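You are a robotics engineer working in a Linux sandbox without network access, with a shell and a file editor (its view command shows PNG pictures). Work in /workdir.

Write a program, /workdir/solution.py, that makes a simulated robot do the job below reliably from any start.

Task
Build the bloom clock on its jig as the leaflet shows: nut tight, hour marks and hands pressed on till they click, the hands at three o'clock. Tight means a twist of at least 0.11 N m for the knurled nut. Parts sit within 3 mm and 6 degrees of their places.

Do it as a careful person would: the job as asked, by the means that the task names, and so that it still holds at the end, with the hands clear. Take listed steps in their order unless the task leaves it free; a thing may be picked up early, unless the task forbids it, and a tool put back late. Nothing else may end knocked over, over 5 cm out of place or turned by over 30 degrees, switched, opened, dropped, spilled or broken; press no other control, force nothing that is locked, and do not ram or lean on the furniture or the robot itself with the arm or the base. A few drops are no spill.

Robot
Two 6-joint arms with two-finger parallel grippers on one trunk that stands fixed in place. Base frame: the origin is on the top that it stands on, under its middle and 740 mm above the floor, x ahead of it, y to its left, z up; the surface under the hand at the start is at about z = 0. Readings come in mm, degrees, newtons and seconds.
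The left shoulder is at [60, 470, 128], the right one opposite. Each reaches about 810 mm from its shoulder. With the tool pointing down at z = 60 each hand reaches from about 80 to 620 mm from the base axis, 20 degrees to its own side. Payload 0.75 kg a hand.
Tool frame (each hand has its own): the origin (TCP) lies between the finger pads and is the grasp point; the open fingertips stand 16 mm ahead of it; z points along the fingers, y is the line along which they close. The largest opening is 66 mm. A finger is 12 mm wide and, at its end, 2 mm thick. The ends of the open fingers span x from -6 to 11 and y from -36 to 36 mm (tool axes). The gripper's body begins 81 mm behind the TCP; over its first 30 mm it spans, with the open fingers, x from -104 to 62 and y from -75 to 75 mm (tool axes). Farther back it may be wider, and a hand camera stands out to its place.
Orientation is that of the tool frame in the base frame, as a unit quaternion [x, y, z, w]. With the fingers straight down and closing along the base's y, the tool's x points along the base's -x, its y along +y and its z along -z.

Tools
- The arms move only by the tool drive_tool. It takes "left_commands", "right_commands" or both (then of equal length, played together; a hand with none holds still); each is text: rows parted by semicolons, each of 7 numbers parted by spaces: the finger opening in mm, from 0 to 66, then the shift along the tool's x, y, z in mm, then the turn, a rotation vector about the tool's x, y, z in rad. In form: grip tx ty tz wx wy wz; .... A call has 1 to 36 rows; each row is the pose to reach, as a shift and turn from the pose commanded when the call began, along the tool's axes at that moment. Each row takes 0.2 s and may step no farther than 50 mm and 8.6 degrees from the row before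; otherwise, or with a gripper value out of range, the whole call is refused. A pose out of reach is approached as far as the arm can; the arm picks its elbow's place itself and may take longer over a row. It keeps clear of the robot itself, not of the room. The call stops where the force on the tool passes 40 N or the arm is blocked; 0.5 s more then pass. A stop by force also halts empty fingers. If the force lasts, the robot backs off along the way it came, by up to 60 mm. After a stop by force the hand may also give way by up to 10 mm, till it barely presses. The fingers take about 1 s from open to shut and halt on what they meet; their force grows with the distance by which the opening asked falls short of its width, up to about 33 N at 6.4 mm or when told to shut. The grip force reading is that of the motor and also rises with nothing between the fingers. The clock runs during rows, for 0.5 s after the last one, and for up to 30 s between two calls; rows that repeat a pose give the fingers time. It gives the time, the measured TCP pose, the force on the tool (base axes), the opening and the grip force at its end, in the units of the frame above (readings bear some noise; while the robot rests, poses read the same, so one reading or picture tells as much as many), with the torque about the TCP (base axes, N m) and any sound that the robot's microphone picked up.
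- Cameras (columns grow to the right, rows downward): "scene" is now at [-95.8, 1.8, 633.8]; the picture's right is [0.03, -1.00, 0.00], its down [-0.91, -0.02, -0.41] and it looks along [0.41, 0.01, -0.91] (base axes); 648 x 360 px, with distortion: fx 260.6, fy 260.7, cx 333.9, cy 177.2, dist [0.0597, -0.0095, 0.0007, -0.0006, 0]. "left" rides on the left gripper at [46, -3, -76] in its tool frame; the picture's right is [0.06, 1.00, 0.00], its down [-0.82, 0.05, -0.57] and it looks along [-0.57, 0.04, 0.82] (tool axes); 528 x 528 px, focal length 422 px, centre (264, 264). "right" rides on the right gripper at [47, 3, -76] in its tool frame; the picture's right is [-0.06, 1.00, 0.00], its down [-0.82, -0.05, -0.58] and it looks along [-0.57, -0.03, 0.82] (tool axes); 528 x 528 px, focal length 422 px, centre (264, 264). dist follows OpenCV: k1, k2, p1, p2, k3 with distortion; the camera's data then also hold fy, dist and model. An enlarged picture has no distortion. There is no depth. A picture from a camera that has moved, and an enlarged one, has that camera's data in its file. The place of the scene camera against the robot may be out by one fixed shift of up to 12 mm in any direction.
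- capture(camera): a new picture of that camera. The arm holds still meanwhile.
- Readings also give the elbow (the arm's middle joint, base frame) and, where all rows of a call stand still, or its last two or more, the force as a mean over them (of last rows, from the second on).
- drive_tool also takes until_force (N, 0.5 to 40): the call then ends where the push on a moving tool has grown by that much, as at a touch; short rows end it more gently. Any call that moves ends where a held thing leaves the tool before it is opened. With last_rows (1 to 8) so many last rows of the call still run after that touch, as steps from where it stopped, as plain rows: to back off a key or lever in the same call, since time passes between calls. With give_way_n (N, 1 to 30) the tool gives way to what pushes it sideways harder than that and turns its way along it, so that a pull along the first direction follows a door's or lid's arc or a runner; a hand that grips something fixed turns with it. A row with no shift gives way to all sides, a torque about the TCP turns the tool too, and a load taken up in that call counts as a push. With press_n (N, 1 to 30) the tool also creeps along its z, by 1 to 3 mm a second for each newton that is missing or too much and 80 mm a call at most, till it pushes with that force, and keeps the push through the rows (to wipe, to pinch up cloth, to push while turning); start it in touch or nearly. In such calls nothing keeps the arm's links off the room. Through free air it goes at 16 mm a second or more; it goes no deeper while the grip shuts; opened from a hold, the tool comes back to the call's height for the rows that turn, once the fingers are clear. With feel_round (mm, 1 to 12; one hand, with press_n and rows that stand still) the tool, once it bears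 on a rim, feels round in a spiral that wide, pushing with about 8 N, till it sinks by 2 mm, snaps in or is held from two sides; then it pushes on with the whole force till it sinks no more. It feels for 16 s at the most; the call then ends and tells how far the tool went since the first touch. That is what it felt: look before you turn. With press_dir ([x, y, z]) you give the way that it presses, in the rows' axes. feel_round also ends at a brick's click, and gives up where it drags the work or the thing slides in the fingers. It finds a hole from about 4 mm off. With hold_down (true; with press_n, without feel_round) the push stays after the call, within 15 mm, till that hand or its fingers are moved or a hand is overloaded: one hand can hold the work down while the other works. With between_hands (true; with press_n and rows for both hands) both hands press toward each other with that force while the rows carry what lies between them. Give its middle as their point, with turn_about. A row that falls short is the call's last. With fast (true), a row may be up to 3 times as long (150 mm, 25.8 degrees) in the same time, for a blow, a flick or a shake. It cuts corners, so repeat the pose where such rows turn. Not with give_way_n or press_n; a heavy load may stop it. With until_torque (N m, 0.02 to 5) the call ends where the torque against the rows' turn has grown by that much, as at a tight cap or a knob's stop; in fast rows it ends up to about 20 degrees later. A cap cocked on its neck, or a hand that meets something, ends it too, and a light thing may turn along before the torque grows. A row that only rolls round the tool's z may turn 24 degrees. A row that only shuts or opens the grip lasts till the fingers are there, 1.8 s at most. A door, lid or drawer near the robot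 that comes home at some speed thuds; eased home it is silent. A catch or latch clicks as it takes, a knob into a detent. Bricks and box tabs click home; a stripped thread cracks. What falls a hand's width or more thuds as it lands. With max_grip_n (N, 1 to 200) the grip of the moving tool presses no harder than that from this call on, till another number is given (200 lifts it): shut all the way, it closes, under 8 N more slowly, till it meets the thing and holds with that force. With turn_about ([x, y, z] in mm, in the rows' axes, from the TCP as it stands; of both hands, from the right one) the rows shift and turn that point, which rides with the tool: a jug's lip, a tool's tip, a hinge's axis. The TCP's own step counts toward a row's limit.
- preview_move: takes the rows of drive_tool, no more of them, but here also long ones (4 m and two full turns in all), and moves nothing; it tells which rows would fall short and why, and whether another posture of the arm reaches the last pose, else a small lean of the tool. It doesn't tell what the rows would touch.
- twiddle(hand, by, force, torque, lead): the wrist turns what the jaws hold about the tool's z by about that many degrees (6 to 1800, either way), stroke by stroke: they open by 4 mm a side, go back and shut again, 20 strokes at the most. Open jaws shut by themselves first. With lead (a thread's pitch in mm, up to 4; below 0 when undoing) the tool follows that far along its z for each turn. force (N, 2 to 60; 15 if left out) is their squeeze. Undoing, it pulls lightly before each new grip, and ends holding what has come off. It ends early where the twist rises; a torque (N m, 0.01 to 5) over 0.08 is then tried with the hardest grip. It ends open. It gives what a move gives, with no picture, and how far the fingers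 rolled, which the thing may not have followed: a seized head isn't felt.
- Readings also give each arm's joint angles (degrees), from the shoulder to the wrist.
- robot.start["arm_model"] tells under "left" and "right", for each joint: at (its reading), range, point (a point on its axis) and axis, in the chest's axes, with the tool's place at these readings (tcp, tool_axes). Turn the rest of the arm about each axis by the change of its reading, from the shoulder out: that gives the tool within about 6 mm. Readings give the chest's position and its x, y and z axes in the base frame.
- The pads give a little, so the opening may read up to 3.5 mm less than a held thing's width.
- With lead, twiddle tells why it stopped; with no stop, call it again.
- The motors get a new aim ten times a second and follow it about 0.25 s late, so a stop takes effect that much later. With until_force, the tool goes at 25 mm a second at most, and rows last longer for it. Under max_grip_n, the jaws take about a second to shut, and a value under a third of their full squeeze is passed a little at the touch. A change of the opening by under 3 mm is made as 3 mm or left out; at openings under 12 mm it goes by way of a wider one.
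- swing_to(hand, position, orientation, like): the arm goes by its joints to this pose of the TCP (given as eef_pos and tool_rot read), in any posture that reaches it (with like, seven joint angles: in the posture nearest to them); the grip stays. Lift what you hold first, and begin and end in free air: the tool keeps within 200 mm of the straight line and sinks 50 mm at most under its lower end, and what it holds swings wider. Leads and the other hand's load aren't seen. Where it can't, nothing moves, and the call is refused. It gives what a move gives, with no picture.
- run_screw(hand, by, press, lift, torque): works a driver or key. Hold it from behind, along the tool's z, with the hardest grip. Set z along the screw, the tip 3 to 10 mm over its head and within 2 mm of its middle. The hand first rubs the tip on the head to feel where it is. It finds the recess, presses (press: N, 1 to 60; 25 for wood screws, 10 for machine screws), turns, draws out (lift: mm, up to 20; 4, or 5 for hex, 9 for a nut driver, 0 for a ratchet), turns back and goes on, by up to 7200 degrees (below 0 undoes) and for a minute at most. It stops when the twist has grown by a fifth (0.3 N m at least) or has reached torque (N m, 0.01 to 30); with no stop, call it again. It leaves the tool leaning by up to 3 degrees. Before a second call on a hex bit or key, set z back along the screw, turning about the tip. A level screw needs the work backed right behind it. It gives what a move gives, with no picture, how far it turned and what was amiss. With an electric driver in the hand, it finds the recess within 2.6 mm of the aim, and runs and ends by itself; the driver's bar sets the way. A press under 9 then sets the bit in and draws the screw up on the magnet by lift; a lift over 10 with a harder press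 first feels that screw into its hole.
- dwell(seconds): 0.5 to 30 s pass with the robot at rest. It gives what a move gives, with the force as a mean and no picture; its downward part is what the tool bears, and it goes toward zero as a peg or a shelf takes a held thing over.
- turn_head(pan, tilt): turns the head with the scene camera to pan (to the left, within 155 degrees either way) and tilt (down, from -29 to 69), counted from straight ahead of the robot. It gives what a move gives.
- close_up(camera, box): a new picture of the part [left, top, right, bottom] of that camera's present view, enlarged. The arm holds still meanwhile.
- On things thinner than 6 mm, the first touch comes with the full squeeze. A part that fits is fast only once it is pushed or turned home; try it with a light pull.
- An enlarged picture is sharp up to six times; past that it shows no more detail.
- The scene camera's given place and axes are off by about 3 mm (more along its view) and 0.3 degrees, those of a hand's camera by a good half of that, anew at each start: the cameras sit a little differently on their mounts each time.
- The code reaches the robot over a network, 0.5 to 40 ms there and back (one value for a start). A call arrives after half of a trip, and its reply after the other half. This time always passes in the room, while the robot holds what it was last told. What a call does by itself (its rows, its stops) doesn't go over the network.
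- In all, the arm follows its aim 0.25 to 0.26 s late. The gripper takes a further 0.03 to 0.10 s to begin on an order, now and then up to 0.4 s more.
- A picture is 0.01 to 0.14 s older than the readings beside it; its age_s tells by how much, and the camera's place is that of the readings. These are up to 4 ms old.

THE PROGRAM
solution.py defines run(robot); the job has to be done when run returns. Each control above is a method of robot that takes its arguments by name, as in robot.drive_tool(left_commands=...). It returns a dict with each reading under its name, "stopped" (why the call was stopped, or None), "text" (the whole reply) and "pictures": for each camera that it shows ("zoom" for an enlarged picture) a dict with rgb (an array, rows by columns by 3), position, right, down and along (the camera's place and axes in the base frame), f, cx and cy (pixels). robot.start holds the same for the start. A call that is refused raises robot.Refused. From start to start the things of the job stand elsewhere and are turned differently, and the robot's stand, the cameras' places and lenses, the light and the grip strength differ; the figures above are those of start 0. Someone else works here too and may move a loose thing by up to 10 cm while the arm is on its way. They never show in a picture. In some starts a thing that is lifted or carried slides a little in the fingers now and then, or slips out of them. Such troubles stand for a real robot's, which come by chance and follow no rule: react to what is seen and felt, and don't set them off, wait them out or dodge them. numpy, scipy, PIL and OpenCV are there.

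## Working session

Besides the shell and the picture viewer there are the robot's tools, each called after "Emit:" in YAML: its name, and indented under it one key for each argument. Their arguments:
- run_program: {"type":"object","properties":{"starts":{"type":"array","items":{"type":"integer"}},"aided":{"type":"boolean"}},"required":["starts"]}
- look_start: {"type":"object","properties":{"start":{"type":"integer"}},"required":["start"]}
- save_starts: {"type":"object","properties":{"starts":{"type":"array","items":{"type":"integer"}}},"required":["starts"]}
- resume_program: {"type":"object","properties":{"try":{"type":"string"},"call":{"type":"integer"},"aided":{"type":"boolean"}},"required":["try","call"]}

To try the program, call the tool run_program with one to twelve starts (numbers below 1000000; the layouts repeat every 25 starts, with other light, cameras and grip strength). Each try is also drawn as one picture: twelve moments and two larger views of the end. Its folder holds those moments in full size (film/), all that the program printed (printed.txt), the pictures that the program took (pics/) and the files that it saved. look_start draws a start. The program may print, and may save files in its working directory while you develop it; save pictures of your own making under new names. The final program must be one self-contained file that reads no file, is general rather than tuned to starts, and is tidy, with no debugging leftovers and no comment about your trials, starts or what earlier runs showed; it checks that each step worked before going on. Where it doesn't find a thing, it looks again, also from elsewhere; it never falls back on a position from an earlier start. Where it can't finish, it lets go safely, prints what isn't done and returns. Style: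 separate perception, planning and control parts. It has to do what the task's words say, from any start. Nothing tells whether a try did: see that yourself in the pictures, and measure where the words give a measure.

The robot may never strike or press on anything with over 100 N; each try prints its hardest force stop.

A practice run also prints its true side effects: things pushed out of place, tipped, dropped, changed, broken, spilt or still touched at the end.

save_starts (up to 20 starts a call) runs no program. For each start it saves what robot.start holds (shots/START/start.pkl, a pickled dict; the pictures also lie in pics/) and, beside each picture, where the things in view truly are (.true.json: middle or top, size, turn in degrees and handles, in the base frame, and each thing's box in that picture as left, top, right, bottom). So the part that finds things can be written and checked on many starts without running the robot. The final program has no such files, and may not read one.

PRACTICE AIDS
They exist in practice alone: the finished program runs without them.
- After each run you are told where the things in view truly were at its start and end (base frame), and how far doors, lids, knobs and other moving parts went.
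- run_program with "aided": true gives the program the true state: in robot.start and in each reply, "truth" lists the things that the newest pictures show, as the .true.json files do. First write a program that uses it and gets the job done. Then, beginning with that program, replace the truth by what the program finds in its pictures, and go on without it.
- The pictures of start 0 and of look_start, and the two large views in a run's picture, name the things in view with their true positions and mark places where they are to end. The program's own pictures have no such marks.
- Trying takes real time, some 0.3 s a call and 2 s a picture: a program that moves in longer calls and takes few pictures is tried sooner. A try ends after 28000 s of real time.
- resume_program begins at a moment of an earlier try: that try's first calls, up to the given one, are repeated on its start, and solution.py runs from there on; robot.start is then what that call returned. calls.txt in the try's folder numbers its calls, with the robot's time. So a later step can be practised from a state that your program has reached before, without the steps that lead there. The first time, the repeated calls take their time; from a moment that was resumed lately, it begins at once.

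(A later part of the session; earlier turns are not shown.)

```bash
cd /workdir; cat src/k_bench.py src/l_plan.py src/l_transfer.py
```

```text
# ======================================================================================
# Planning: what stands where, and how near an arm comes to it
# ======================================================================================

class Solid:
    """A convex obstacle: all that lies behind some planes and, given a radius, within that of its frame's z."""

    def __init__(self, frame, planes, radius=None, margin=0.0):
        self.back, self.planes, self.radius, self.margin = inverse(frame), np.array(planes, float), radius, margin

    @classmethod
    def box(cls, frame, low, high, margin=0.0):
        return cls(frame, np.c_[np.r_[-np.eye(3), np.eye(3)], np.r_[np.negative(low), high]], None, margin)

    @classmethod
    def drum(cls, frame, radius, bottom, top, margin=0.0):
        return cls(frame, [[0, 0, -1, -bottom], [0, 0, 1, top]], radius, margin)

    def distance(self, points):
        local = apply(self.back, points)
        beyond = local @ self.planes[:, :3].T - self.planes[:, 3]
        if self.radius is not None:
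            beyond = np.c_[beyond, np.hypot(local[:, 0], local[:, 1]) - self.radius]
        return np.sqrt((np.maximum(beyond, 0) ** 2).sum(1)) + np.minimum(beyond.max(1), 0) - self.margin


def part_solids(part, margin=0.0):
    solids = [Solid.drum(part.frame, max(radius for radius, _ in piece), piece[0][1], piece[-1][1], margin) for piece in PIECES[part.kind]]
    if part.kind == "movement":
        solids.append(Solid.box(part.frame, (-CASE_HALF, -CASE_HALF, 0), (CASE_HALF, CASE_HALF, CASE_TOP), margin))
    if part.kind in BLADE_LENGTH:
        solids.append(Solid.box(part.frame, (0, -5, 0), (BLADE_LENGTH[part.kind], 5, 1.5), margin))
    return solids


def box_skin(low, high, step):
    """Points on the surface of a box."""
    lines = [np.linspace(a, b, int((b - a) / step) + 2) for a, b in zip(low, high)]
    points = np.array(list(product(*lines)))
    return points[np.any((points == low) | (points == high), axis=1)]


@lru_cache(maxsize=None)
def hand_balls(opening):
    """Balls (x, y, z, radius) that stand for a hand; the radii also allow for errors in its turn."""
    balls = [np.c_[skin, np.full(len(skin), 5.0)] for skin in (box_skin(*box, 15) for box in HAND_BOXES)]
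    for height in (0, 3, 6, 10, 15, 21, 28, 36, 44, 52, 61, 70, 80, 92):
        least, most, inner, outer = (np.interp(height, FINGER[:, 0], column) for column in FINGER.T[1:])
        section = np.unique(box_skin((least, inner, 0), (most, outer, 0), 5 + height / 8), axis=0)
        for side in (-1, 1):
            balls.append(np.c_[section[:, 0], side * (section[:, 1] + opening / 2),
                               np.tile([FINGERTIP_Z - height, 0.05 * height], (len(section), 1))])
    return np.concatenate(balls)


def part_balls(part):
    """Balls that stand for a part that is carried."""
    points = [circle(radius, height, 8) for piece in PIECES[part.kind] for radius, height in piece]
    if part.kind == "movement":
        points.append(box_skin((-CASE_HALF, -CASE_HALF, 0), (CASE_HALF, CASE_HALF, CASE_TOP), 9))
    if part.kind in BLADE_LENGTH:
        points.append(box_skin((0, -4, 0), (BLADE_LENGTH[part.kind], 4, 1), 6))
    points = apply(part.frame, np.concatenate(points))
    return np.c_[points, np.zeros(len(points))]


class Bench:
    """What is known of the table and the things on it."""

    def __init__(self):
        self.leaflet = self.jig = self.board = self.face = None
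        self.loose = []
        self.examined = []
        self.fitted = []

    def replace(self, old, new):
        """Puts a closer measure of a loose part, or nothing, in the place of an older one."""
        self.loose = [part for part in self.loose if part is not old] + [new] * (new is not None)
        self.examined += [new] * (new is not None)

    def on_board(self, point, inset=0.0):
        return self.board is not None and np.all(np.abs(apply(inverse(self.board), point)[:2]) < np.subtract(BOARD_HALF, inset))

    def on_face(self, point, inset=0.0):
        return self.face is not None and flat_distance(point, self.face[:3, 3]) < FACE_RADIUS - inset

    def on_jig(self, point, inset=0.0):
        return self.jig is not None and flat_distance(point, self.jig[:3, 3]) < JIG_RADIUS - inset

    def foot_under(self, view, pixel, rise):
        """The foot of a thing of which a pixel shows a point this high, on the first top that can bear it."""
        tops = [(BOARD_TOP, self.on_board), (JIG_TOP, self.on_jig)]
        if self.face is not None:
            tops.insert(0, (self.face[2, 3], self.on_face))
        for height, bears in tops:
            if bears(view.on_plane(pixel, height + rise), 3):
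                return view.on_plane(pixel, height + rise) - rise * UP
        return view.on_plane(pixel, rise) - rise * UP

    def may_lie_at(self, point):
        """Whether a loose part may lie here: in the open, and where none has been fitted."""
        return (min(solid.distance(point[None] + 20 * UP)[0] for solid in self.room()) > -10 and point[1] < BENCH_HIGH[1] - 60
                and all(flat_distance(point, part.frame[:3, 3]) > 12 for part in self.fitted))

    def room(self):
        """The bounds of the work space, the robot's own feet and the leaflet."""
        solids = [Solid(pose(), [[0, 1, 0, BENCH_LOW[1]]], margin=15), Solid.drum(pose(), 45, 0, 700, 10),
                  Solid(pose(), [[0, -1, 0, -285], [0, 0, 1, 25]], margin=5), Solid(pose([480, 400, 0]), [[*rot_y(25) @ [-1, 0, 0], 0], [0, -1, 0, 0]], margin=5)]
        solids += [Solid.drum(pose(shoulder * [1, 1, 0]), radius, 0, top, 5) for shoulder in SHOULDER.values()
                   for radius, top in ((103, 20), (80, 165))]
        if self.leaflet is not None:
            solids.append(Solid(self.leaflet, [[*rot_y(LEAFLET_LEAN) @ [-1, 0, 0], 0], [0, 0, 1, LEAFLET_HEIGHT],
                                               [0, 1, 0, LEAFLET_HALF_WIDTH + 8], [0, -1, 0, LEAFLET_HALF_WIDTH + 8]], margin=5))
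        return solids

    def solids(self, without=(), face=True):
        """All obstacles but some parts."""
        solids = self.room() + [Solid(pose(), [[0, 0, 1, 0]])]
        if self.jig is not None:
            solids += [Solid.drum(self.jig, JIG_RADIUS, 0, JIG_TOP),
                       Solid.box(self.jig, (-NEST_OUTER, -NEST_OUTER, 0), (NEST_OUTER, NEST_OUTER, NEST_TOP))]
            solids += [Solid.drum(self.jig @ pose(place), POST_RADIUS, 0, POST_TOP) for place in circle(POST_CIRCLE, 0, 6)]
        if self.board is not None:
            solids += [Solid.box(self.board, (-BOARD_HALF[0], -BOARD_HALF[1], 0), (*BOARD_HALF, BOARD_TOP)),
                       Solid.drum(self.board @ pose(BOARD_POST), 6, 0, WASHER_REST)]
        if self.face is not None and face:
            solids.append(Solid.drum(self.face, FACE_RADIUS, -FACE_THICKNESS, 0))
        for parts, margin in ((self.loose, 1.5), (self.fitted, 0.0)):
            solids += [solid for part in parts if not any(part is other for other in without) for solid in part_solids(part, margin)]
        return solids


def clearance(solids, base, joints, opening, held=None, enough=30.0):
    """How near an arm comes to obstacles, counted up to what is enough; `held` is a part in its tool frame."""
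    elbow, wrist, tool = arm_chain(base, joints)
    balls = hand_balls(round(opening))
    if held is not None:
        balls = np.concatenate([balls, part_balls(held)])
    points = np.concatenate([apply(tool, balls[:, :3]), np.linspace(elbow, wrist, 8)])
    radii = np.r_[balls[:, 3], np.full(8, LINK_RADIUS)]
    # Only what comes near a few large balls round the hand has to be looked at closely.
    coarse = np.concatenate([apply(tool, [[0, 0, 0], [-15, 0, -110]]), np.linspace(elbow, wrist, 4)])
    sizes = np.array([100, 130, 90, 90, 90, 90])
    return min([enough] + [(solid.distance(points) - radii).min() for solid in solids
                           if (solid.distance(coarse) - sizes).min() < enough])


# ======================================================================================
# Planning: postures, ways and looks
# ======================================================================================

# About where a hand's camera is in the tool frame, and the way from there to the fingertips.
EYE = np.mean(list(CAMERA_PLACE.values()), 0)
SIGHT = unit(np.array([-43.0, 0.0, 89.0]))


def posture(base, tool):
    """Joint angles for a tool pose, if they lie within the ranges that are used."""
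    joints = joints_for(base, tool)
    return joints if joints is not None and np.all((joints > JOINT_LOW) & (joints < JOINT_HIGH)) else None


def strain(joints):
    """How awkward a posture is."""
    return max(0, 75 - joints[2]) / 8 + (joints[3] / 60) ** 2 + max(0, 45 - joints[4]) / 12 + (joints[5] / 110) ** 2


def park_posture(base):
    """Where an arm waits, out of the scene camera's way."""
    return posture(base, pose(base[:3, 3] * [1, 0.8, 0] + [240, 0, 300], TOOL_DOWN))


def raised(base, joints, height):
    """A posture lifted till the TCP is at least this high, and drawn in as far as that needs."""
    tool = tool_pose(base, joints)
    inward = -rot_z(joints[0])[:, 0]
    for pull in range(0, 200, 20):
        result = posture(base, shifted(tool, max(0, height - tool[2, 3]) * UP + pull * inward))
        if result is not None:
            return result
    return joints


def leg_size(base, start, end):
    """How far the TCP goes and how far the tool turns between two postures, at the quickest rate on the way."""
    tools = [tool_pose(base, joints) for joints in np.linspace(start, end, 5)]
    steps = [inverse(before) @ after for before, after in zip(tools, tools[1:])]
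    return (4 * max(np.linalg.norm(step[:3, 3]) for step in steps),
            4 * max(np.linalg.norm(turn_vector(step[:3, :3])) for step in steps))


def gentle_shares(strides):
    """The share of a way that is done after each row, if it is so many full strides long and begins and ends gently."""
    count = int(strides) + 3
    paces = np.minimum(np.minimum(np.arange(count) + 1, count - np.arange(count)), 3)
    return np.cumsum(paces) / paces.sum()


def plan_slide(base, start, goal, stride):
    """Postures, one for each row, that take the tool straight from one pose to another."""
    step = inverse(start) @ goal
    strides = max(np.linalg.norm(step[:3, 3]) / stride, np.linalg.norm(turn_vector(step[:3, :3])) / 5)
    postures = [joints_for(base, blend(start, goal, share)) for share in gentle_shares(strides)]
    if any(joints is None for joints in postures):
        raise Trouble("a pose is out of reach")
    return postures


def fewest_joints(rates, miss, enough):
    """A change of one or two of the finer joints that makes up for a miss, given how each joint moves the point."""
    best = (np.inf, None)
    for chosen in ([], [0], [4], [3], [0, 4], [3, 4], [0, 3]):
        change = np.zeros(6)
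        if chosen:
            change[chosen] = np.linalg.lstsq(rates[chosen].T, miss, rcond=None)[0]
        left = np.linalg.norm(miss - change @ rates)
        effort = np.abs(change) @ np.linalg.norm(rates, axis=1) / max(np.linalg.norm(miss), 1e-3)
        best = min(best, (100 * max(0, left - enough) + len(chosen) + effort + 0.4 * (3 in chosen), change), key=lambda pair: pair[0])
    return best[1]


def plan_way(solids, base, start, goal, opening, held=None, keep=25.0):
    """Postures between which an arm can go straight, as low as it keeps clear. The ends may lie nearer to things."""
    ends = [(tool_pose(base, joints)[:3, 3], clearance(solids, base, joints, opening, held, keep)) for joints in (start, goal)]

    def free(before, after):
        length, turn = leg_size(base, before, after)
        for joints in np.linspace(before, after, int(length / 15 + turn / 8) + 2):
            place = tool_pose(base, joints)[:3, 3]
            need = min(keep, *(gap - 1 + 0.15 * np.linalg.norm(place - end) for end, gap in ends))
            if clearance(solids, base, joints, opening, held, keep) < need:
                return False
        return True

    for middle, height in product(([], [park_posture(base)]), (0, 60, 100, 130, 170, 230, 300)):
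        way = [start, raised(base, start, height), *middle, raised(base, goal, height), goal]
        way = way[:1] + [after for before, after in zip(way, way[1:]) if np.abs(after - before).max() > 1e-3]
        if all(free(before, after) for before, after in zip(way, way[1:])):
            return way[1:]
    raise Trouble("there is no free way")


def looking(target, distance, turn):
    """The tool pose with this turn whose camera has a point in line with the fingertips."""
    return pose(target - turn @ (EYE + distance * SIGHT), turn)


def in_sight(solids, eye, point, radius):
    """Whether a ball round a point can be seen, but for what is right next to it."""
    span = np.linalg.norm(eye - point)
    steps = np.arange(2 * radius + 6, span, 4.0)
    line = point + steps[:, None] * (eye - point) / span
    return all(np.all(solid.distance(line) > radius * (1 - steps / span)) for solid in solids)


def merged(bench, found, eye):
    """The loose parts, from those found in a new picture and those known before."""
    def family(part):
        return part.kind.split()[-1]

    solids, parts = bench.solids(bench.loose), list(found)
    for old in bench.loose:
        near = [new for new in parts if family(new) == family(old) and flat_distance(middle_of(new), middle_of(old)) < 8]
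        hidden = not in_sight(solids, eye, middle_of(old) + 3 * UP, 0) or not in_sight(solids, eye + [0, 0, -40], middle_of(old), 0)
        if near and any(old is part for part in bench.examined) or hidden:
            parts = [new for new in parts if not any(new is other for other in near)] + [old]
    return parts


def plan_look(solids, base, target, distance, opening, avoid=()):
    """An easy posture from which the hand's camera sees a point, from other sides than those to be avoided."""
    options = []
    for yaw, pitch in product(range(-165, 181, 15), (0, -15, 15, -30, 30)):
        tool = looking(target, distance, tool_turn(yaw, pitch))
        joints = posture(base, tool)
        if joints is not None and all(angle_between(tool[:3, :3] @ SIGHT, sight) > 20 for sight in avoid):
            options.append((strain(joints) + abs(pitch) / 20, joints, apply(tool, EYE)))
    for _, joints, eye in sorted(options, key=lambda option: option[0]):
        if in_sight(solids, eye, target, 8) and clearance(solids, base, joints, opening) > 15:
            return joints
    raise Trouble("there is no place to look from")


def plan_face_looks(solids, base, face, count, keep):
    """Postures from which a hand's camera sees the face, as unlike each other as may be; an easy one comes first."""
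    options, outward = [], heading(face[:3, 3] - base[:3, 3])
    for distance, bearing, slant, roll in product((230, 330, 450, 600), (-50, -20, 0, 20, 50), (10, 30, 45, 57), (-100, -45, 0, 45, 100)):
        turn = tool_turn(outward + bearing + roll)
        turn = swing_onto(turn @ SIGHT, rot_z(outward + bearing) @ rot_y(-slant) @ -UP) @ turn
        joints = posture(base, looking(face[:3, 3], distance, turn))
        if joints is not None and joints[1] > -25 and clearance(solids, base, joints, WIDE_OPEN, None, keep + 1) > keep:
            options.append((strain(joints) + abs(distance - 330) / 50 + slant / 30, joints))
    chosen = [joints for _, joints in sorted(options, key=lambda option: option[0])[:1]]
    while 0 < len(chosen) < min(count, len(options)):
        chosen.append(max((joints for _, joints in options),
                          key=lambda joints: min(np.linalg.norm((joints - other) * [2, 2, 2, 1, 1.5, 0.6]) for other in chosen)))
    return chosen[:1] + sorted(chosen[1:], key=lambda joints: joints[5])


# ======================================================================================
# Planning: grasps and transfers
# ======================================================================================

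# How a part is to be taken: the tool's pose in the part's frame, and the fingers' opening on the way in.
Grasp = namedtuple("Grasp", "tool opening")
HOVER = 28.0
RELEASE = 8.0


def tilt_of(frame):
    return angle_between(frame[:3, 2], UP)


def levelled(part):
    """A round part's frame, turned about its axis so that its y is level; other parts stay as they are."""
    if part.kind not in ROUND:
        return part
    return Part(part.kind, pose(part.frame[:3, 3], rot_z(heading(part.frame[:3, 2])) @ rot_y(tilt_of(part.frame))))


def spins_of(frame):
    """The turns about a levelled frame's axis at which the fingers close level."""
    return range(0, 360, 15) if abs(frame[2, 2]) > 0.97 else (0, 180)


def equivalents(kind, frame):
    """The frames in which a part would sit the same."""
    spins = spins_of(frame) if kind in ROUND else range(0, 360, 90 if kind == "movement" else 360)
    return [frame @ pose(rotation=rot_z(spin)) for spin in spins]


def tool_on(kind, spin, pitch):
    """The tool's pose in a part's frame, with the fingertips as far down its sides as they may be."""
    grip, turn = GRIPS[kind], tool_turn(spin, pitch)
    if abs(pitch) > 62:
        return pose(grip.middle * UP - turn @ (FINGERTIPS - 2 * UP), turn)
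    aside = -2.6 if kind == "nut" and pitch == 0 else np.clip(-pitch / 22, -2, 2)
    height = grip.lowest + (5 - abs(aside)) * abs(np.sin(np.radians(pitch)))
    return pose(height * UP - turn @ (FINGERTIPS + [aside, 0, 0]), turn)


def backed(tool, distance):
    return tool @ pose([0, 0, -distance])


def hover_over(tool, rise):
    """A pose this much higher, and shifted so that the hand's camera sees past what it holds."""
    sight = tool[:3, :3] @ SIGHT
    away = unit(tool[:3, 0] * [-1, -1, 0])
    return shifted(tool, rise * UP + 18 * away * (1 if sight @ away > -0.1 else -1))


def pose_cost(base, tool):
    """How awkward a tool pose is; infinite if it can't be had."""
    lean = angle_between(tool[:3, 2], -UP)
    joints = posture(base, tool) if lean < 61 else None
    return np.inf if joints is None else strain(joints) + (lean / 25) ** 2


def room_cost(solids, base, tools, opening):
    """How cramped the first of some poses is; infinite if the hand can't be at each of them."""
    postures = [posture(base, tool) for tool in (shifted(tools[0], 5 * UP), *tools)]
    if any(joints is None for joints in postures) or any(clearance(solids, base, joints, opening + 2, None, 1) < 0.5 for joints in postures[1:]):
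        return np.inf
    return 4 - clearance(solids, base, postures[0], opening + 12, None, 4)


def cheapest(options, extra):
    """Of (cost, option) pairs, the option whose cost is least once extra(option) is added, with that cost."""
    best = (np.inf, None)
    for cost, option in sorted(options, key=lambda pair: pair[0]):
        if cost >= best[0]:
            break
        best = min(best, (cost + extra(option), option), key=lambda pair: pair[0])
    return best


def plan_seating(solids, base, held, seats):
    """Of the seats, listed with a cost each, the best one for a part that is held so, and its whole cost."""
    back = inverse(held.frame)

    def room(seat):
        tool = seat @ back
        tools = [tool, backed(tool, HOVER / 2), backed(tool, HOVER), hover_over(tool, 20 + THREADING.get(held.kind, 0))]
        return room_cost(solids, base, tools, GRIPS[held.kind].width + RELEASE)

    return cheapest([(cost + pose_cost(base, frame @ back), frame) for cost, seat in seats for frame in equivalents(held.kind, seat)], room)


def plan_grasp(solids, base, part, seats):
    """The best way to take a part so that it can be brought to one of the seats, and its cost."""
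    kind, frame = part
    steep = kind in MARKS and (tilt_of(frame) > 15 or any(tilt_of(seat) > 15 for _, seat in seats))
    pitches = range(-145, 146, 5) if steep else (0, -10, 10, -18, 18, -25, 25, -32, 32)
    seatings = {}

    def rest_of_cost(option):
        spin, pitch, opening = option
        tool = tool_on(kind, spin, pitch)
        key = (pitch, 0 if kind in ROUND else spin)
        if key not in seatings:
            seatings[key] = plan_seating(solids, base, Part(kind, inverse(tool_on(kind, key[1], pitch))), seats)[0]
        if seatings[key] == np.inf:
            return np.inf
        tools = [backed(frame @ tool, distance) for distance in (0, 10, HOVER)] + [shifted(frame @ tool, HOVER * UP)]
        return seatings[key] + room_cost(solids, base, tools, opening)

    poses = [(pose_cost(base, frame @ tool_on(kind, spin, pitch)), spin, pitch) for spin in spins_of(frame) for pitch in pitches]
    cost, option = cheapest([(cost + extra, (spin, pitch, GRIPS[kind].width + gap))
                             for cost, spin, pitch in poses for gap, extra in ((12, 0), (6, 2))], rest_of_cost)
    return cost, option and Grasp(tool_on(kind, *option[:2]), option[2])
```

```bash
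cd /workdir; cat src/m_arm.py src/n_cameras.py src/p_rig.py src/q_hand.py
```

```text
# ======================================================================================
# Control: one arm
# ======================================================================================

class Arm:
    """Drives one arm in true coordinates, allowing for its joints' offsets, sag, friction and softness."""

    STIFFNESS = np.array([0.75, 4.6, 4.0, 0.175, 0.65, 0.18])  # N m for each degree that a joint trails its aim
    SAG = np.array([0, 1.67, 0.81, 4.25, 1.17, 0])  # degrees for each metre of lever
    FRICTION = np.array([0.13, 0.41, 0.39, 0.15, 0.21, 0.14])  # degrees that a moving joint trails by
    LOAD_FRICTION = np.array([0, 0.84, 0, 0, 0, 0])  # and so many more for each metre of lever

    def __init__(self, robot, side):
        self.robot, self.side = robot, side
        self.stated_base = self.base = pose(SHOULDER[side])
        self.offsets = np.zeros(6)
        self.take(robot.start)
        self.aim = self.read.copy()
        self.grip = WIDE_OPEN

    def take(self, reply):
        self.reply = reply
        self.stated = pose(reply[self.side + "_eef_pos"], Rotation.from_quat(reply[self.side + "_tool_rot"]).as_matrix())
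        self.read = joints_for(self.stated_base, self.stated)
        self.opening = reply[self.side + "_opening"]

    @property
    def joints(self):
        return self.read + self.offsets

    @property
    def tool(self):
        return tool_pose(self.base, self.joints)

    def aim_for(self, joints, sense=0):
        """The aim that holds true joint angles, or that just brings each joint there in a sense (-1, 0 or 1)."""
        lever = levers(self.base, joints)
        return joints - self.offsets - self.SAG * lever + sense * (self.FRICTION + self.LOAD_FRICTION * np.abs(lever))

    def bias_for(self, point, force):
        """What has to be added to the aim for a point of the hand to push with a force."""
        return joint_torques(self.base, self.joints, point, force) / self.STIFFNESS

    def rates(self, point):
        """How a point that rides with the hand moves for a degree of each joint, one row for each."""
        points, axes = joint_axes(self.base, self.joints)
        return np.radians(np.cross(axes, point - points))

    def rows(self, aims):
        back, rows = inverse(tool_pose(self.stated_base, self.aim)), []
        for aim in aims:
            step = back @ tool_pose(self.stated_base, aim)
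            rows.append(" ".join(f"{value:.6f}" for value in (self.grip, *step[:3, 3], *np.radians(turn_vector(step[:3, :3])))))
        return "; ".join(rows)

    def drive(self, aims, **options):
        """Sends joint aims, one for each row."""
        for first in range(0, len(aims), 36):
            part = aims[first:first + 36]
            self.take(self.robot.drive_tool(**{self.side + "_commands": self.rows(part)}, **options))
            self.aim = np.array(part[-1])
            reason = self.reply["stopped"]
            if reason:
                self.rest()
                raise Trouble(f"the arm was stopped: {reason}")

    def rest(self):
        """Makes the place where the arm is its aim, whatever it was told before."""
        self.aim = self.aim_for(self.joints)
        goal = tool_pose(self.stated_base, self.aim)
        self.take(self.robot.swing_to(hand=self.side, position=goal[:3, 3].tolist(),
                                      orientation=Rotation.from_matrix(goal[:3, :3]).as_quat().tolist(),
                                      like=np.insert(self.aim * JOINT_SENSE[self.side], 2, 0).tolist()))

    def aims_through(self, postures):
        """Aims that bring the arm through postures, one for each row, and leave it at ease in the last."""
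        steps = np.diff([self.joints, *postures], axis=0)
        aims = [self.aim_for(joints, np.clip(step / 0.01, -1, 1)) for joints, step in zip(postures, steps)]
        return aims + aims[-1:] + [self.aim_for(postures[-1])]

    def follow(self, way, stride=42.0):
        """Goes by its joints through some postures, starting and stopping gently at each."""
        postures = []
        for start, end in zip([self.joints, *way], way):
            length, turn = leg_size(self.base, start, end)
            postures += [start + share * (end - start) for share in gentle_shares(max(length / stride, turn / 7.0))]
        self.drive(self.aims_through(postures))

    def slide(self, goal, stride=8.0):
        """Takes the tool straight to a pose."""
        self.drive(self.aims_through(plan_slide(self.base, self.tool, goal, stride)))

    def jog(self, change):
        """Turns some joints by a little and keeps the others still."""
        goal = self.joints + change
        self.drive([self.aim_for(goal, np.sign(change))] * 2 + [self.aim_for(goal)])

    def settle(self, point, target, within, way=None, slack=None):
        """Brings a point of the tool frame onto a line through a target, and, given a slack, that near along it.

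        Unless another way is given, the line is that along which the shoulder alone moves the point.
        """
        for _ in range(16):
            here = apply(self.tool, point)
            rates = self.rates(here)
            line = unit(rates[1] if way is None else way)
            miss = target - here
            along = miss @ line
            aside = miss - along * line
            short = slack is not None and abs(along) > slack
            if np.linalg.norm(aside) < within and not short:
                return True
            change = np.array([0, short * along / (rates[1] @ line), 0, 0, 0, 0])
            rates -= np.outer(rates @ line, line)
            self.jog(change + fewest_joints(rates, aside - change @ rates, 0.7 * within))
        return False

    def sink(self, depth):
        """Lowers the hand by the shoulder alone; it bears on what it meets with about 1 N for each mm left."""
        start, shoulder = self.joints, np.eye(6)[1]
        turn = -depth / self.rates(self.tool[:3, 3])[1, 2]
        shares = gentle_shares(abs(depth) / 3)
        self.drive([self.aim_for(start + share * turn * shoulder, np.sign(turn) * shoulder) for share in (*shares, 1)])

    def push(self, point, forces, spare):
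        """Pushes down with a point of the tool frame, with each of these forces in turn, then eases off.

        The push is kept up over so many mm, should the thing give. Tells whether it clicked.
        """
        here, shoulder = apply(self.tool, point), np.eye(6)[1]
        base = self.aim_for(self.joints - spare / self.rates(here)[1, 2] * shoulder, shoulder)
        biases = [self.bias_for(here, -force * UP) for force in (*forces, forces[-1], forces[-1] / 2)]
        self.drive([base + bias for bias in biases] + [base])
        return "click" in self.reply["text"]

    def set_grip(self, opening, squeeze=200):
        self.grip = opening
        self.drive([self.aim] * 2, max_grip_n=squeeze)


# ======================================================================================
# Control: the cameras
# ======================================================================================

class Cameras:
    """Takes pictures, takes the colour cast out of them and gives them their true camera poses."""

    def __init__(self, robot, arms, calibration):
        self.robot, self.arms, self.calibration = robot, arms, calibration
        self.last = dict(robot.start["pictures"])
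        self.casts = {name: table_colour(picture["rgb"]) for name, picture in self.last.items()}

    def view_of(self, name, picture):
        if name == "scene":
            view = View(picture, stated_frame(picture) @ self.calibration.mounts[name])
        else:
            arm = self.arms[name]
            view = View(picture, arm.tool @ self.calibration.mounts[name])
            view.covers = [apply(arm.tool, corners) for corners in finger_covers(arm.opening)]
        view.rgb *= self.casts[name].mean() / self.casts[name]
        return view

    def whole(self, name):
        self.last[name] = self.robot.capture(camera=name)["pictures"][name]
        return self.present(name)

    def present(self, name):
        """How a camera stands now, with its last whole picture."""
        return self.view_of(name, self.last[name])

    def enlarged(self, name, corner, size):
        box = [int(round(value)) for value in (*corner, *(corner + size))]
        return self.view_of(name, self.robot.close_up(camera=name, box=box)["pictures"]["zoom"])

    def close(self, name, point, radius):
        """An enlarged picture of a ball round a point."""
        present = self.present(name)
        size = present.size * np.clip(2 * radius * present.scale(point) / present.size[1], 1 / 6, 1)
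        return self.enlarged(name, np.clip(present.project(point) - size / 2, 0, present.size - size), size)

    def survey(self):
        """The whole bench from the scene camera, pieced together from enlarged pictures."""
        whole = self.whole("scene")
        places = box_skin((*BENCH_LOW, 0), (*BENCH_HIGH, 0), 20)
        pixels = np.clip(whole.project(places), 1, whole.size - 1)
        size = whole.size * max(0.52 * whole.focal[0] / whole.size[0], 1 / 6)
        tiles = []
        for cell in np.unique((pixels - pixels.min(0)) // (size - 8), axis=0):
            tile = self.enlarged("scene", np.clip(pixels.min(0) + cell * (size - 8) - 4, 0, whole.size - size), size)
            grid = np.stack(np.meshgrid(*(np.arange(4.0, length - 4, 4) for length in tile.size)), -1)
            same = whole.sample(whole.rgb, whole.project(tile.eye + 500 * tile.ray(grid)))
            tile.rgb *= np.median(same / np.maximum(tile.sample(tile.rgb, grid), 1))
            tiles.append(tile)
        return overhead(tiles, BENCH_LOW, BENCH_HIGH, 1.5)


# ======================================================================================
# Control: arms and cameras together
# ======================================================================================

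class Rig:
    """The robot with what it knows of itself and of the bench."""

    def __init__(self, robot):
        self.robot = robot
        self.arms = {side: Arm(robot, side) for side in SHOULDER}
        self.calibration = Calibration({side: arm.stated[:3, :3].T @ stated_frame(robot.start["pictures"][side])[:3, :3]
                                        for side, arm in self.arms.items()})
        self.cameras = Cameras(robot, self.arms, self.calibration)
        self.bench = Bench()

    def travel(self, arm, goal, held=None, keep=25.0):
        """Takes an arm to a posture, round all that is known to stand on the bench."""
        if goal is None:
            raise Trouble("a pose is out of reach")
        way = plan_way(self.bench.solids(), arm.base, arm.joints, goal, max(arm.opening, arm.grip), held, keep)
        if way:
            arm.follow(way)

    def park(self, arm):
        if np.abs(arm.joints - park_posture(arm.base)).max() > 8:
            self.travel(arm, park_posture(arm.base))

    def set_up(self):
        """Finds out where the fixed things stand and how the arms and cameras truly sit."""
        for arm in self.arms.values():
            arm.rest()
            self.park(arm)
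            self.sight_fingertips(arm)
        self.robot.turn_head(pan=-17, tilt=56)
        view, face = self.locate_face()
        self.calibration.add_face(face)
        self.add_sighting("scene", view.stated, inverse(view.frame) @ face)
        self.survey_fixtures()
        for arm in self.arms.values():
            self.calibrate(arm, 8)
        self.survey_fixtures()

    def survey_fixtures(self):
        view, bench = self.cameras.survey(), self.bench
        bench.leaflet, bench.jig = find_leaflet(view), find_jig(view)
        if bench.leaflet is None or bench.jig is None:
            raise Trouble("the jig or the leaflet is not to be seen")
        bench.board = find_board(view, bench.jig)
        bench.loose = find_parts(view, bench)

    def survey(self):
        """Looks over the bench anew; parts that were seen closely, or that are hidden now, are kept in mind."""
        for arm in self.arms.values():
            self.park(arm)
        view = self.cameras.survey()
        self.bench.loose = merged(self.bench, find_parts(view, self.bench), view.eye)

    def add_sighting(self, camera, stated, seen):
        self.calibration.add_sighting(camera, stated, seen)
        self.misses = self.calibration.solve()
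        for side, arm in self.arms.items():
            arm.base, arm.offsets = self.calibration.bases[side], self.calibration.offsets[side]
        self.bench.face = self.calibration.faces[-1]

    def locate_face(self):
        """The face's pose as the scene camera sees it."""
        middle = spot_face(self.cameras.whole("scene"), [280, 0, FACE_REST_TOP + FACE_THICKNESS], 300)
        if middle is not None:
            view, guess = self.cameras.close("scene", middle, 115), pose(middle)
            face = fit_face(view, search_face(view, guess, 20, face_variants(view, guess, np.arange(-45, 45, 1.5), scales=(0.97, 1, 1.03))))
            face = face if face is None else face_upright(view, face)
            if face is not None:
                return view, face
        raise Trouble("the face is not to be seen")

    def sight_fingertips(self, arm):
        views = [self.cameras.close(arm.side, apply(arm.tool, FINGERTIPS + [0, side * arm.opening / 2, 0]), 16) for side in (-1, 1)]
        for view in views:
            view.covers = []
        tool, share = fit_outline(views, partial(finger_outline, arm.opening), arm.tool, (3, 3, 3, 0, 0, 0), (4, 2.5, 1.2, 0.6, 0.3))
        if share > 0.7:
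            self.calibration.add_fingertips(arm.side, apply(inverse(views[0].frame) @ tool, FINGERTIPS))

    def calibrate(self, arm, count):
        """Shows the face to a hand's camera from several postures, keeping well clear while little is known."""
        known = sum(sighting.camera == arm.side for sighting in self.calibration.sightings)
        for joints in plan_face_looks(self.bench.solids(), arm.base, self.bench.face, count, 65 if known < 3 else 35):
            with suppress(Trouble):
                self.travel(arm, joints, keep=50 if known < 3 else 30)
                known += self.sight_face(arm, known < 2)
        self.park(arm)
        if known < 4:
            raise Trouble(f"the {arm.side} hand's camera does not make out the face")

    def sight_face(self, arm, rough):
        guess = self.bench.face
        view = self.cameras.close(arm.side, guess[:3, 3], 150 if rough else 110)
        middle = spot_face(view, guess[:3, 3], 100)
        if middle is None:
            return False
        turn = swing_onto(guess[:3, 3] - view.eye, middle - view.eye)
        guess = pose(view.eye + turn @ (guess[:3, 3] - view.eye), turn @ guess[:3, :3])
        variants = face_variants(view, guess, np.arange(-9, 9.1, 1.5), (-6, -3, 0, 3, 6), np.arange(0.88, 1.13, 0.03))
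        face = fit_face(view, search_face(view, guess, 15, variants))
        if face is not None:
            self.add_sighting(arm.side, arm.read, inverse(view.frame) @ face)
        return face is not None


# ======================================================================================
# Control: taking and placing parts with one hand
# ======================================================================================

class Hand:
    """Picks parts up and sets them down, measuring them with its own camera on the way."""

    def __init__(self, rig, side):
        self.rig, self.side, self.arm, self.bench = rig, side, rig.arms[side], rig.bench
        self.held = None

    def go_to(self, tool):
        self.rig.travel(self.arm, posture(self.arm.base, tool), self.held)

    def close_view(self, point, radius):
        view = self.rig.cameras.close(self.side, point, radius)
        if self.held is not None:
            view.covers += [apply(self.arm.tool @ self.held.frame, body) for body in bodies_of(self.held.kind)]
        return view

    def view_of(self, part, spare):
        corners = apply(part.frame, np.concatenate(bodies_of(part.kind)))
        middle = (corners.min(0) + corners.max(0)) / 2
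        return self.rig.cameras.close(self.side, middle, np.linalg.norm(corners - middle, axis=1).max() + spare)

    def examine(self, part):
        """Looks at a loose part from near by, and notes how it lies; None if it isn't there."""
        sights, found = [], None
        while found is None and len(sights) < 2:
            solids = self.bench.solids()
            self.rig.travel(self.arm, plan_look(solids, self.arm.base, middle_of(part), 185, self.arm.grip, sights))
            sights.append(self.arm.tool[:3, :3] @ SIGHT)
            view = self.view_of(part, 12)
            found = measure_part(view, ways_to_lie(part), 9, 2.0)
            trace("examine", view, found, part=part)
        found = found and levelled(found)
        self.bench.replace(part, found)
        return found

    def pick(self, part, grasp):
        """Takes a part that has been examined, and lifts it clear."""
        arm, grip = self.arm, GRIPS[part.kind]
        arm.grip = grasp.opening
        self.go_to(backed(part.frame @ grasp.tool, HOVER))
        view = self.view_of(part, 6)
        seen = measure_part(view, [part], 4, 0.8, 0.0 if abs(part.frame[2, 2]) > 0.97 else 2.0)
        trace("hover", view, seen, part=part)
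        if seen is None:
            self.bench.replace(part, None)
            raise Trouble(f"the {part.kind} is no longer where it was")
        tool = seen.frame @ grasp.tool
        arm.slide(backed(tool, 3))
        arm.settle(FINGERTIPS, apply(tool, FINGERTIPS), 0.45, tool[:3, 2], 0.7)
        self.bench.replace(part, None)
        self.held = Part(part.kind, inverse(arm.tool) @ seen.frame)
        arm.set_grip(0, grip.squeeze)
        trace("gripped", None, None, opening=arm.opening, off=apply(inverse(tool) @ arm.tool, FINGERTIPS) - FINGERTIPS)
        arm.slide(shifted(arm.tool, HOVER * UP))
        self.measure_held()

    def measure_held(self):
        """Finds out how the part lies between the fingers."""
        kind, tool = self.held.kind, self.arm.tool
        if not -4.5 < self.arm.opening - GRIPS[kind].width < 2:
            raise Trouble(f"the {kind} is not between the fingers")
        part = Part(kind, tool @ self.held.frame)
        view = self.view_of(part, 6)
        seen = measure_part(view, [part], 4, 1.0, 3.0)
        trace("held", view, seen, part=part)
        if seen is None:
            raise Trouble(f"the {kind} has slipped")
        self.held = Part(kind, inverse(tool) @ seen.frame)

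    def hover(self, seats):
        """Carries the part to over the best of some seats, and tells which that is."""
        _, seat = plan_seating(self.bench.solids(), self.arm.base, self.held, seats)
        if seat is None:
            raise Trouble(f"the {self.held.kind} can't be brought to its place as it is held")
        self.go_to(hover_over(seat @ inverse(self.held.frame), THREADING[self.held.kind] + 14))
        self.measure_held()
        return seat

    def height_over(self, seat):
        return apply(self.arm.tool, self.held.frame[:3, 3])[2] - seat[2, 3]

    def line_up(self, seat, entry, within, clear=3.0):
        """Brings the part just over the height at which it enters, on the line along which it will sink there."""
        self.arm.slide(shifted(seat @ inverse(self.held.frame), (entry + clear) * UP))
        self.arm.settle(self.held.frame[:3, 3], seat[:3, 3] + entry * UP, within)

    def let_go(self):
        """Opens the fingers and draws back; gives the part as it was left."""
        part, self.held = Part(self.held.kind, self.arm.tool @ self.held.frame), None
        self.arm.drive([self.arm.aim_for(self.arm.joints)])
        self.arm.set_grip(GRIPS[part.kind].width + RELEASE)
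        self.arm.slide(backed(self.arm.tool, HOVER))
        return part
```

```bash
cd /workdir; cat exp/trace.py exp/e11.py exp/dev.py tmp/show.py build.sh
```

```text
import pickle,time,os,glob
np.set_printoptions(precision=2, suppress=True, linewidth=200)
_T=[]; _R=[None]
def small(v):
    d=dict(v.__dict__); d['rgb']=np.clip(d['rgb'],0,255).astype(np.uint8); d['channels']={}; return d
def now():
    return max(a.reply['time'] for a in _R[0].arms.values()) if _R[0] else 0
def trace(tag,view,result,**kw):
    n=len(_T); _T.append(tag); txt=f'{n:3d} t={now():.0f} {tag}'
    kw={k:(tuple(v) if isinstance(v,Part) else v) for k,v in kw.items()}
    if isinstance(result,Part):
        txt+=f' {result.kind} {result.frame[:3,3]} tilt {angle_between(result.frame[:3,2],UP):.1f} {measure_part.log}'
        if 'part' in kw: d=inverse(kw['part'][1])@result.frame; txt+=f' d={result.frame[:3,3]-kw["part"][1][:3,3]} {turn_vector(d[:3,:3])}'
    elif view is not None and 'part' in kw: txt+=f' NONE {kw["part"][0]} {kw["part"][1][:3,3]} {measure_part.log}'
    txt+=''.join(f' {k}={np.round(np.array(v,float),2) if not isinstance(v,str) else v}' for k,v in kw.items() if k!='part' and np.size(v)<13)
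    open('trace.txt','a').write(txt.replace('np.float64','')+'\n')
    if view is not None:
        pickle.dump((tag,small(view),tuple(result) if isinstance(result,Part) else result,kw,{s:(a.tool,a.opening) for s,a in _R[0].arms.items()}),open(f'v{n:03d}.pkl','wb'))
_drive=Arm.drive
def _logged(self,aims,**o):
    try: _drive(self,aims,**o)
    finally:
        r=self.reply; extra=[l for l in r['text'].split('\n') if 'sound' in l.lower() or 'click' in l]
        open('drive.txt','a').write(f"{r['time']:.1f} {self.side[0]} n={len(aims)} {self.tool[:3,3]} q={self.joints.round(1)} F={np.array(r[self.side+'_wrist_force'])} op={self.opening} gf={r[self.side+'_grasp_force']} {r['stopped'] or ''} {extra or ''}\n")
Arm.drive=_logged
_settle=Arm.settle
def _slog(self,point,target,within,*a,**k):
    t=self.reply['time']; ok=_settle(self,point,target,within,*a,**k); trace('settle',None,None,ok=ok,secs=self.reply['time']-t,miss=target-apply(self.tool,point)); return ok
Arm.settle=_slog
class _Proxy:
    def __init__(s,robot): s._r=robot; s.start=robot.start; s.Refused=robot.Refused; s.calls=0; s.last_time=0; s.timed_call=0
    def __getattr__(s,name):
        f=getattr(s._r,name)
        def call(*a,**k):
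            s.calls+=1; r=f(*a,**k)
            if 'time' in r: s.last_time=r['time']; s.timed_call=s.calls
            return r
        return call
def _plain(x):
    if isinstance(x,tuple) and hasattr(x,'_fields'): return ('@'+type(x).__name__,[_plain(v) for v in x],id(x))
    if isinstance(x,list): return [_plain(v) for v in x]
    if isinstance(x,dict): return {k:_plain(v) for k,v in x.items()}
    return x
def _fancy(x,memo):
    if isinstance(x,tuple) and x and isinstance(x[0],str) and x[0][:1]=='@':
        if x[2] not in memo: memo[x[2]]=globals()[x[0][1:]](*[_fancy(v,memo) for v in x[1]])
        return memo[x[2]]
    if isinstance(x,list): return [_fancy(v,memo) for v in x]
    if isinstance(x,dict): return {k:_fancy(v,memo) for k,v in x.items()}
    return x
def _holders(rig): return dict(cal=rig.calibration,bench=rig.bench,cams=rig.cameras,rig=rig,**rig.arms,**getattr(rig,'extra',{}))
def checkpoint(name):
    rig=_R[0]; rob=rig.robot; ok=(np.ndarray,list,dict,tuple,float,int,str,bool,type(None))
    r=rob.dwell(seconds=0.5)
    state={k:{n:_plain(v) for n,v in o.__dict__.items() if isinstance(v,ok) and n not in('arms','extra')} for k,o in _holders(rig).items()}
    run=os.path.basename(os.getcwd())
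    pickle.dump(dict(name=name,start=dict(rob.start),calls=rob.calls,time=r['time'],n=len(_T),state=state),open(f'/workdir/ckpt/{run}_{rob.calls}_{r["time"]:.1f}.pkl','wb'))
    open('trace.txt','a').write(f'== checkpoint {name} call {rob.calls} t={r["time"]:.1f}\n')
def begin(robot,make=None):
    rob=_Proxy(robot); t=robot.start['time']; ck=None
    if t>1:
        s=os.getcwd().split('_')[-1]; s=[p for p in os.path.basename(os.getcwd()).split('_') if p.startswith('start')][0]
        fs=sorted(glob.glob(f'/workdir/ckpt/*_{s}_*.pkl'),key=lambda f:abs(float(f[:-4].split('_')[-1])-t))
        ck=pickle.load(open(fs[0],'rb')); rob.start=ck['start']; rob.calls=ck['calls']; _T.extend([0]*ck['n']); print('resumed',fs[0],t)
    rig=(make or Rig)(rob); _R[0]=rig
    if ck:
        memo={}
        for k,o in _holders(rig).items(): o.__dict__.update(_fancy(ck['state'].get(k,{}),memo))
        for a in rig.arms.values(): a.take(robot.start)
    return rig,ck and ck['name']
def run(robot):
    rig,stage=begin(robot)
    if not stage: rig.set_up(); checkpoint("setup")
    B=rig.bench; cal=rig.calibration
    trace('cal',None,None,l=cal.offsets['left'],r=cal.offsets['right'],bl=cal.errors[2],br=cal.errors[3],er=cal.errors[5],m1=rig.misses[:9],m2=rig.misses[9:],jig=B.jig[:3,3],jy=heading(B.jig[:3,0]))
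    H=Hand(rig,'right'); a=H.arm
    for k in range(2):
        rig.travel(a,plan_look(B.solids(),a.base,B.jig[:3,3]+52*UP,(300,200)[k],66))
        trace('jig',H.close_view(B.jig[:3,3]+30*UP,110),B.jig)
    part=H.examine([p for p in B.loose if p.kind=='movement'][0])
    seats=[(0,B.jig@pose(NEST_FLOOR*UP))]
    t=time.process_time(); cost,grasp=plan_grasp(B.solids([part]),a.base,part,seats); trace('plan',None,None,cost=cost,secs=time.process_time()-t)
    H.pick(part,grasp); seat=H.hover(seats)
    trace('jig',H.close_view(B.jig[:3,3]+30*UP,110),B.jig)
    H.line_up(seat,7.5,0.3); a.sink(H.height_over(seat)+2); trace('sunk',None,None,h=H.height_over(seat),off=apply(inverse(seat)@a.tool@H.held.frame,[0,0,0]))
    print(a.reply['text'])
    p=H.let_go(); v=H.view_of(p,6); trace('left',v,measure_part(v,[p],4,2),part=p)
import glob,json,pickle,os,sys,time
for _f in sorted(glob.glob('/workdir/src/*.py')): exec(compile(open(_f).read(),_f,'exec'))
np.set_printoptions(precision=2, suppress=True, linewidth=200)
def loadpic(f):
    c=json.load(open(f[:-4]+'.json')); c={k:(np.array(v) if isinstance(v,list) else v) for k,v in c.items()}
    c['rgb']=cv2.imread(f)[:,:,::-1].copy(); return c
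def gam(i,g=1.5): return (255*(np.clip(i,0,255)/255.)**(1/g)).astype(np.uint8)
def sheet(ims,cols,out='/workdir/tmp/a.png'):
    H=max(i.shape[0] for i in ims); W=max(i.shape[1] for i in ims); n=(len(ims)+cols-1)//cols
    S=np.zeros((n*H,cols*W,3),np.uint8)
    for k,i in enumerate(ims): S[k//cols*H:k//cols*H+i.shape[0],k%cols*W:k%cols*W+i.shape[1]]=i if i.ndim==3 else i[...,None]
    cv2.imwrite(out,S[:,:,::-1])
def dots(im,px,col=(0,255,0),r=1):
    for p in np.reshape(px,(-1,2)):
        if np.all(np.abs(p)<5000): cv2.circle(im,tuple(int(v) for v in np.round((p-.5)*16)),int(r*16),col,-1,cv2.LINE_AA,4)
def lastrun(start): return sorted(glob.glob(f'/workdir/runs/*_start{start}'))[-1]
def asview(d):
    v=View.__new__(View); v.covers=[]; v.__dict__.update(d); v.channels={}; v.rgb=v.rgb.astype(np.float32); return v
def fit_dims(views,model,x0,reaches,prior=None,show=None):
    """model(x,k,view)->list of (image, frame, edges); edges must keep their count"""
    x=np.array(x0,float)
    for reach in reaches:
        obs=[]
        for k,v in enumerate(views):
            for j,(im,fr,e) in enumerate(model(x,k,v)):
                f,n,h=measure_edges(v,im,fr,e,reach); obs.append((k,j,f,n/v.scale(apply(fr,e[0,0])),h>8))
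        def res(x):
            M={k:model(x,k,v) for k,v in enumerate(views)}
            r=np.concatenate([((views[k].project(apply(M[k][j][1],M[k][j][2][:,0]))-f)*n).sum(1)[ok] for k,j,f,n,ok in obs])/(reach/8)
            return np.r_[r,(x-x0)/(prior if prior is not None else 100)]
        r=least_squares(res,x,loss='cauchy',max_nfev=15); x=r.x
    if show is not None:
        ims=[]
        for k,v in enumerate(views):
            im=gam(v.rgb,1.3).copy()
            for _,fr,e in model(x,k,v): dots(im,v.project(apply(fr,e[:,0])),(0,0,255),1)
            ims.append(im)
        show.extend(ims)
    return x,np.median(np.abs(r.fun))*reach/8
def seg(a,b,n=10):
    a,b=np.array(a,float),np.array(b,float); t=(np.arange(n)+1.)/(n+1)
    return np.stack([a+t[:,None]*(b-a),np.tile(unit(b-a),(n,1))],1)
def drawn(v,part,outline=None,g=1.3):
    im=gam(v.rgb,g).copy()
    if part is not None:
        fr=part.frame if outline is None else part
        for _,e in (outline or outline_of(part.kind))(v,fr):
            if len(e): dots(im,edges_in_sight(v,fr,e)[1],(0,0,255),2)
    return im
def measure_edges(v,im,fr,e,reach):
    pts=apply(fr,e[:,0]); px=v.project(pts); al=unit(v.project(pts+.01*e[:,1]@fr[:3,:3].T)-px); n=al[:,::-1]*[-1,1]
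    f,h=sharpest_steps(v,im,px,n,max(reach*v.scale(pts.mean(0)),3)); return f,n,np.where(v.shows(px,3)&~v.hidden(pts),h,-1)
exec(open('/workdir/exp/dev.py').read())
# show.py cols size run:ids ...
cols,size=int(sys.argv[1]),int(sys.argv[2]); ims=[]
for a in sys.argv[3:]:
    r,ids=a.split(':'); r=glob.glob(f'/workdir/runs/{r.replace("_","_start")}*' if '*' in r else f'/workdir/runs/{r.replace("_","_start")}')[0]
    fs=sorted(glob.glob(r+'/v*.pkl')) if ids=='all' else [f'{r}/v{int(i):03d}.pkl' for i in ids.split(',')]
    for f in fs:
        tag,v,res,kw,arms=pickle.load(open(f,'rb')); v=asview(v)
        p=Part(*res) if isinstance(res,tuple) else Part(*kw['part']) if 'part' in kw else None
        im=drawn(v,p); im=cv2.resize(im,(size,size*im.shape[0]//im.shape[1]),interpolation=cv2.INTER_AREA); cv2.putText(im,f'{f[-7:-4]} {tag}'+('' if isinstance(res,tuple) else ' ?'),(5,20),0,.6,(255,255,0),2); ims.append(im)
sheet(ims,cols)
#!/bin/bash
# build.sh [extra.py]: src/*.py (+ an experiment) -> solution.py
cd /workdir; cat src/*.py $@ > solution.py; python3 -m py_compile solution.py
```

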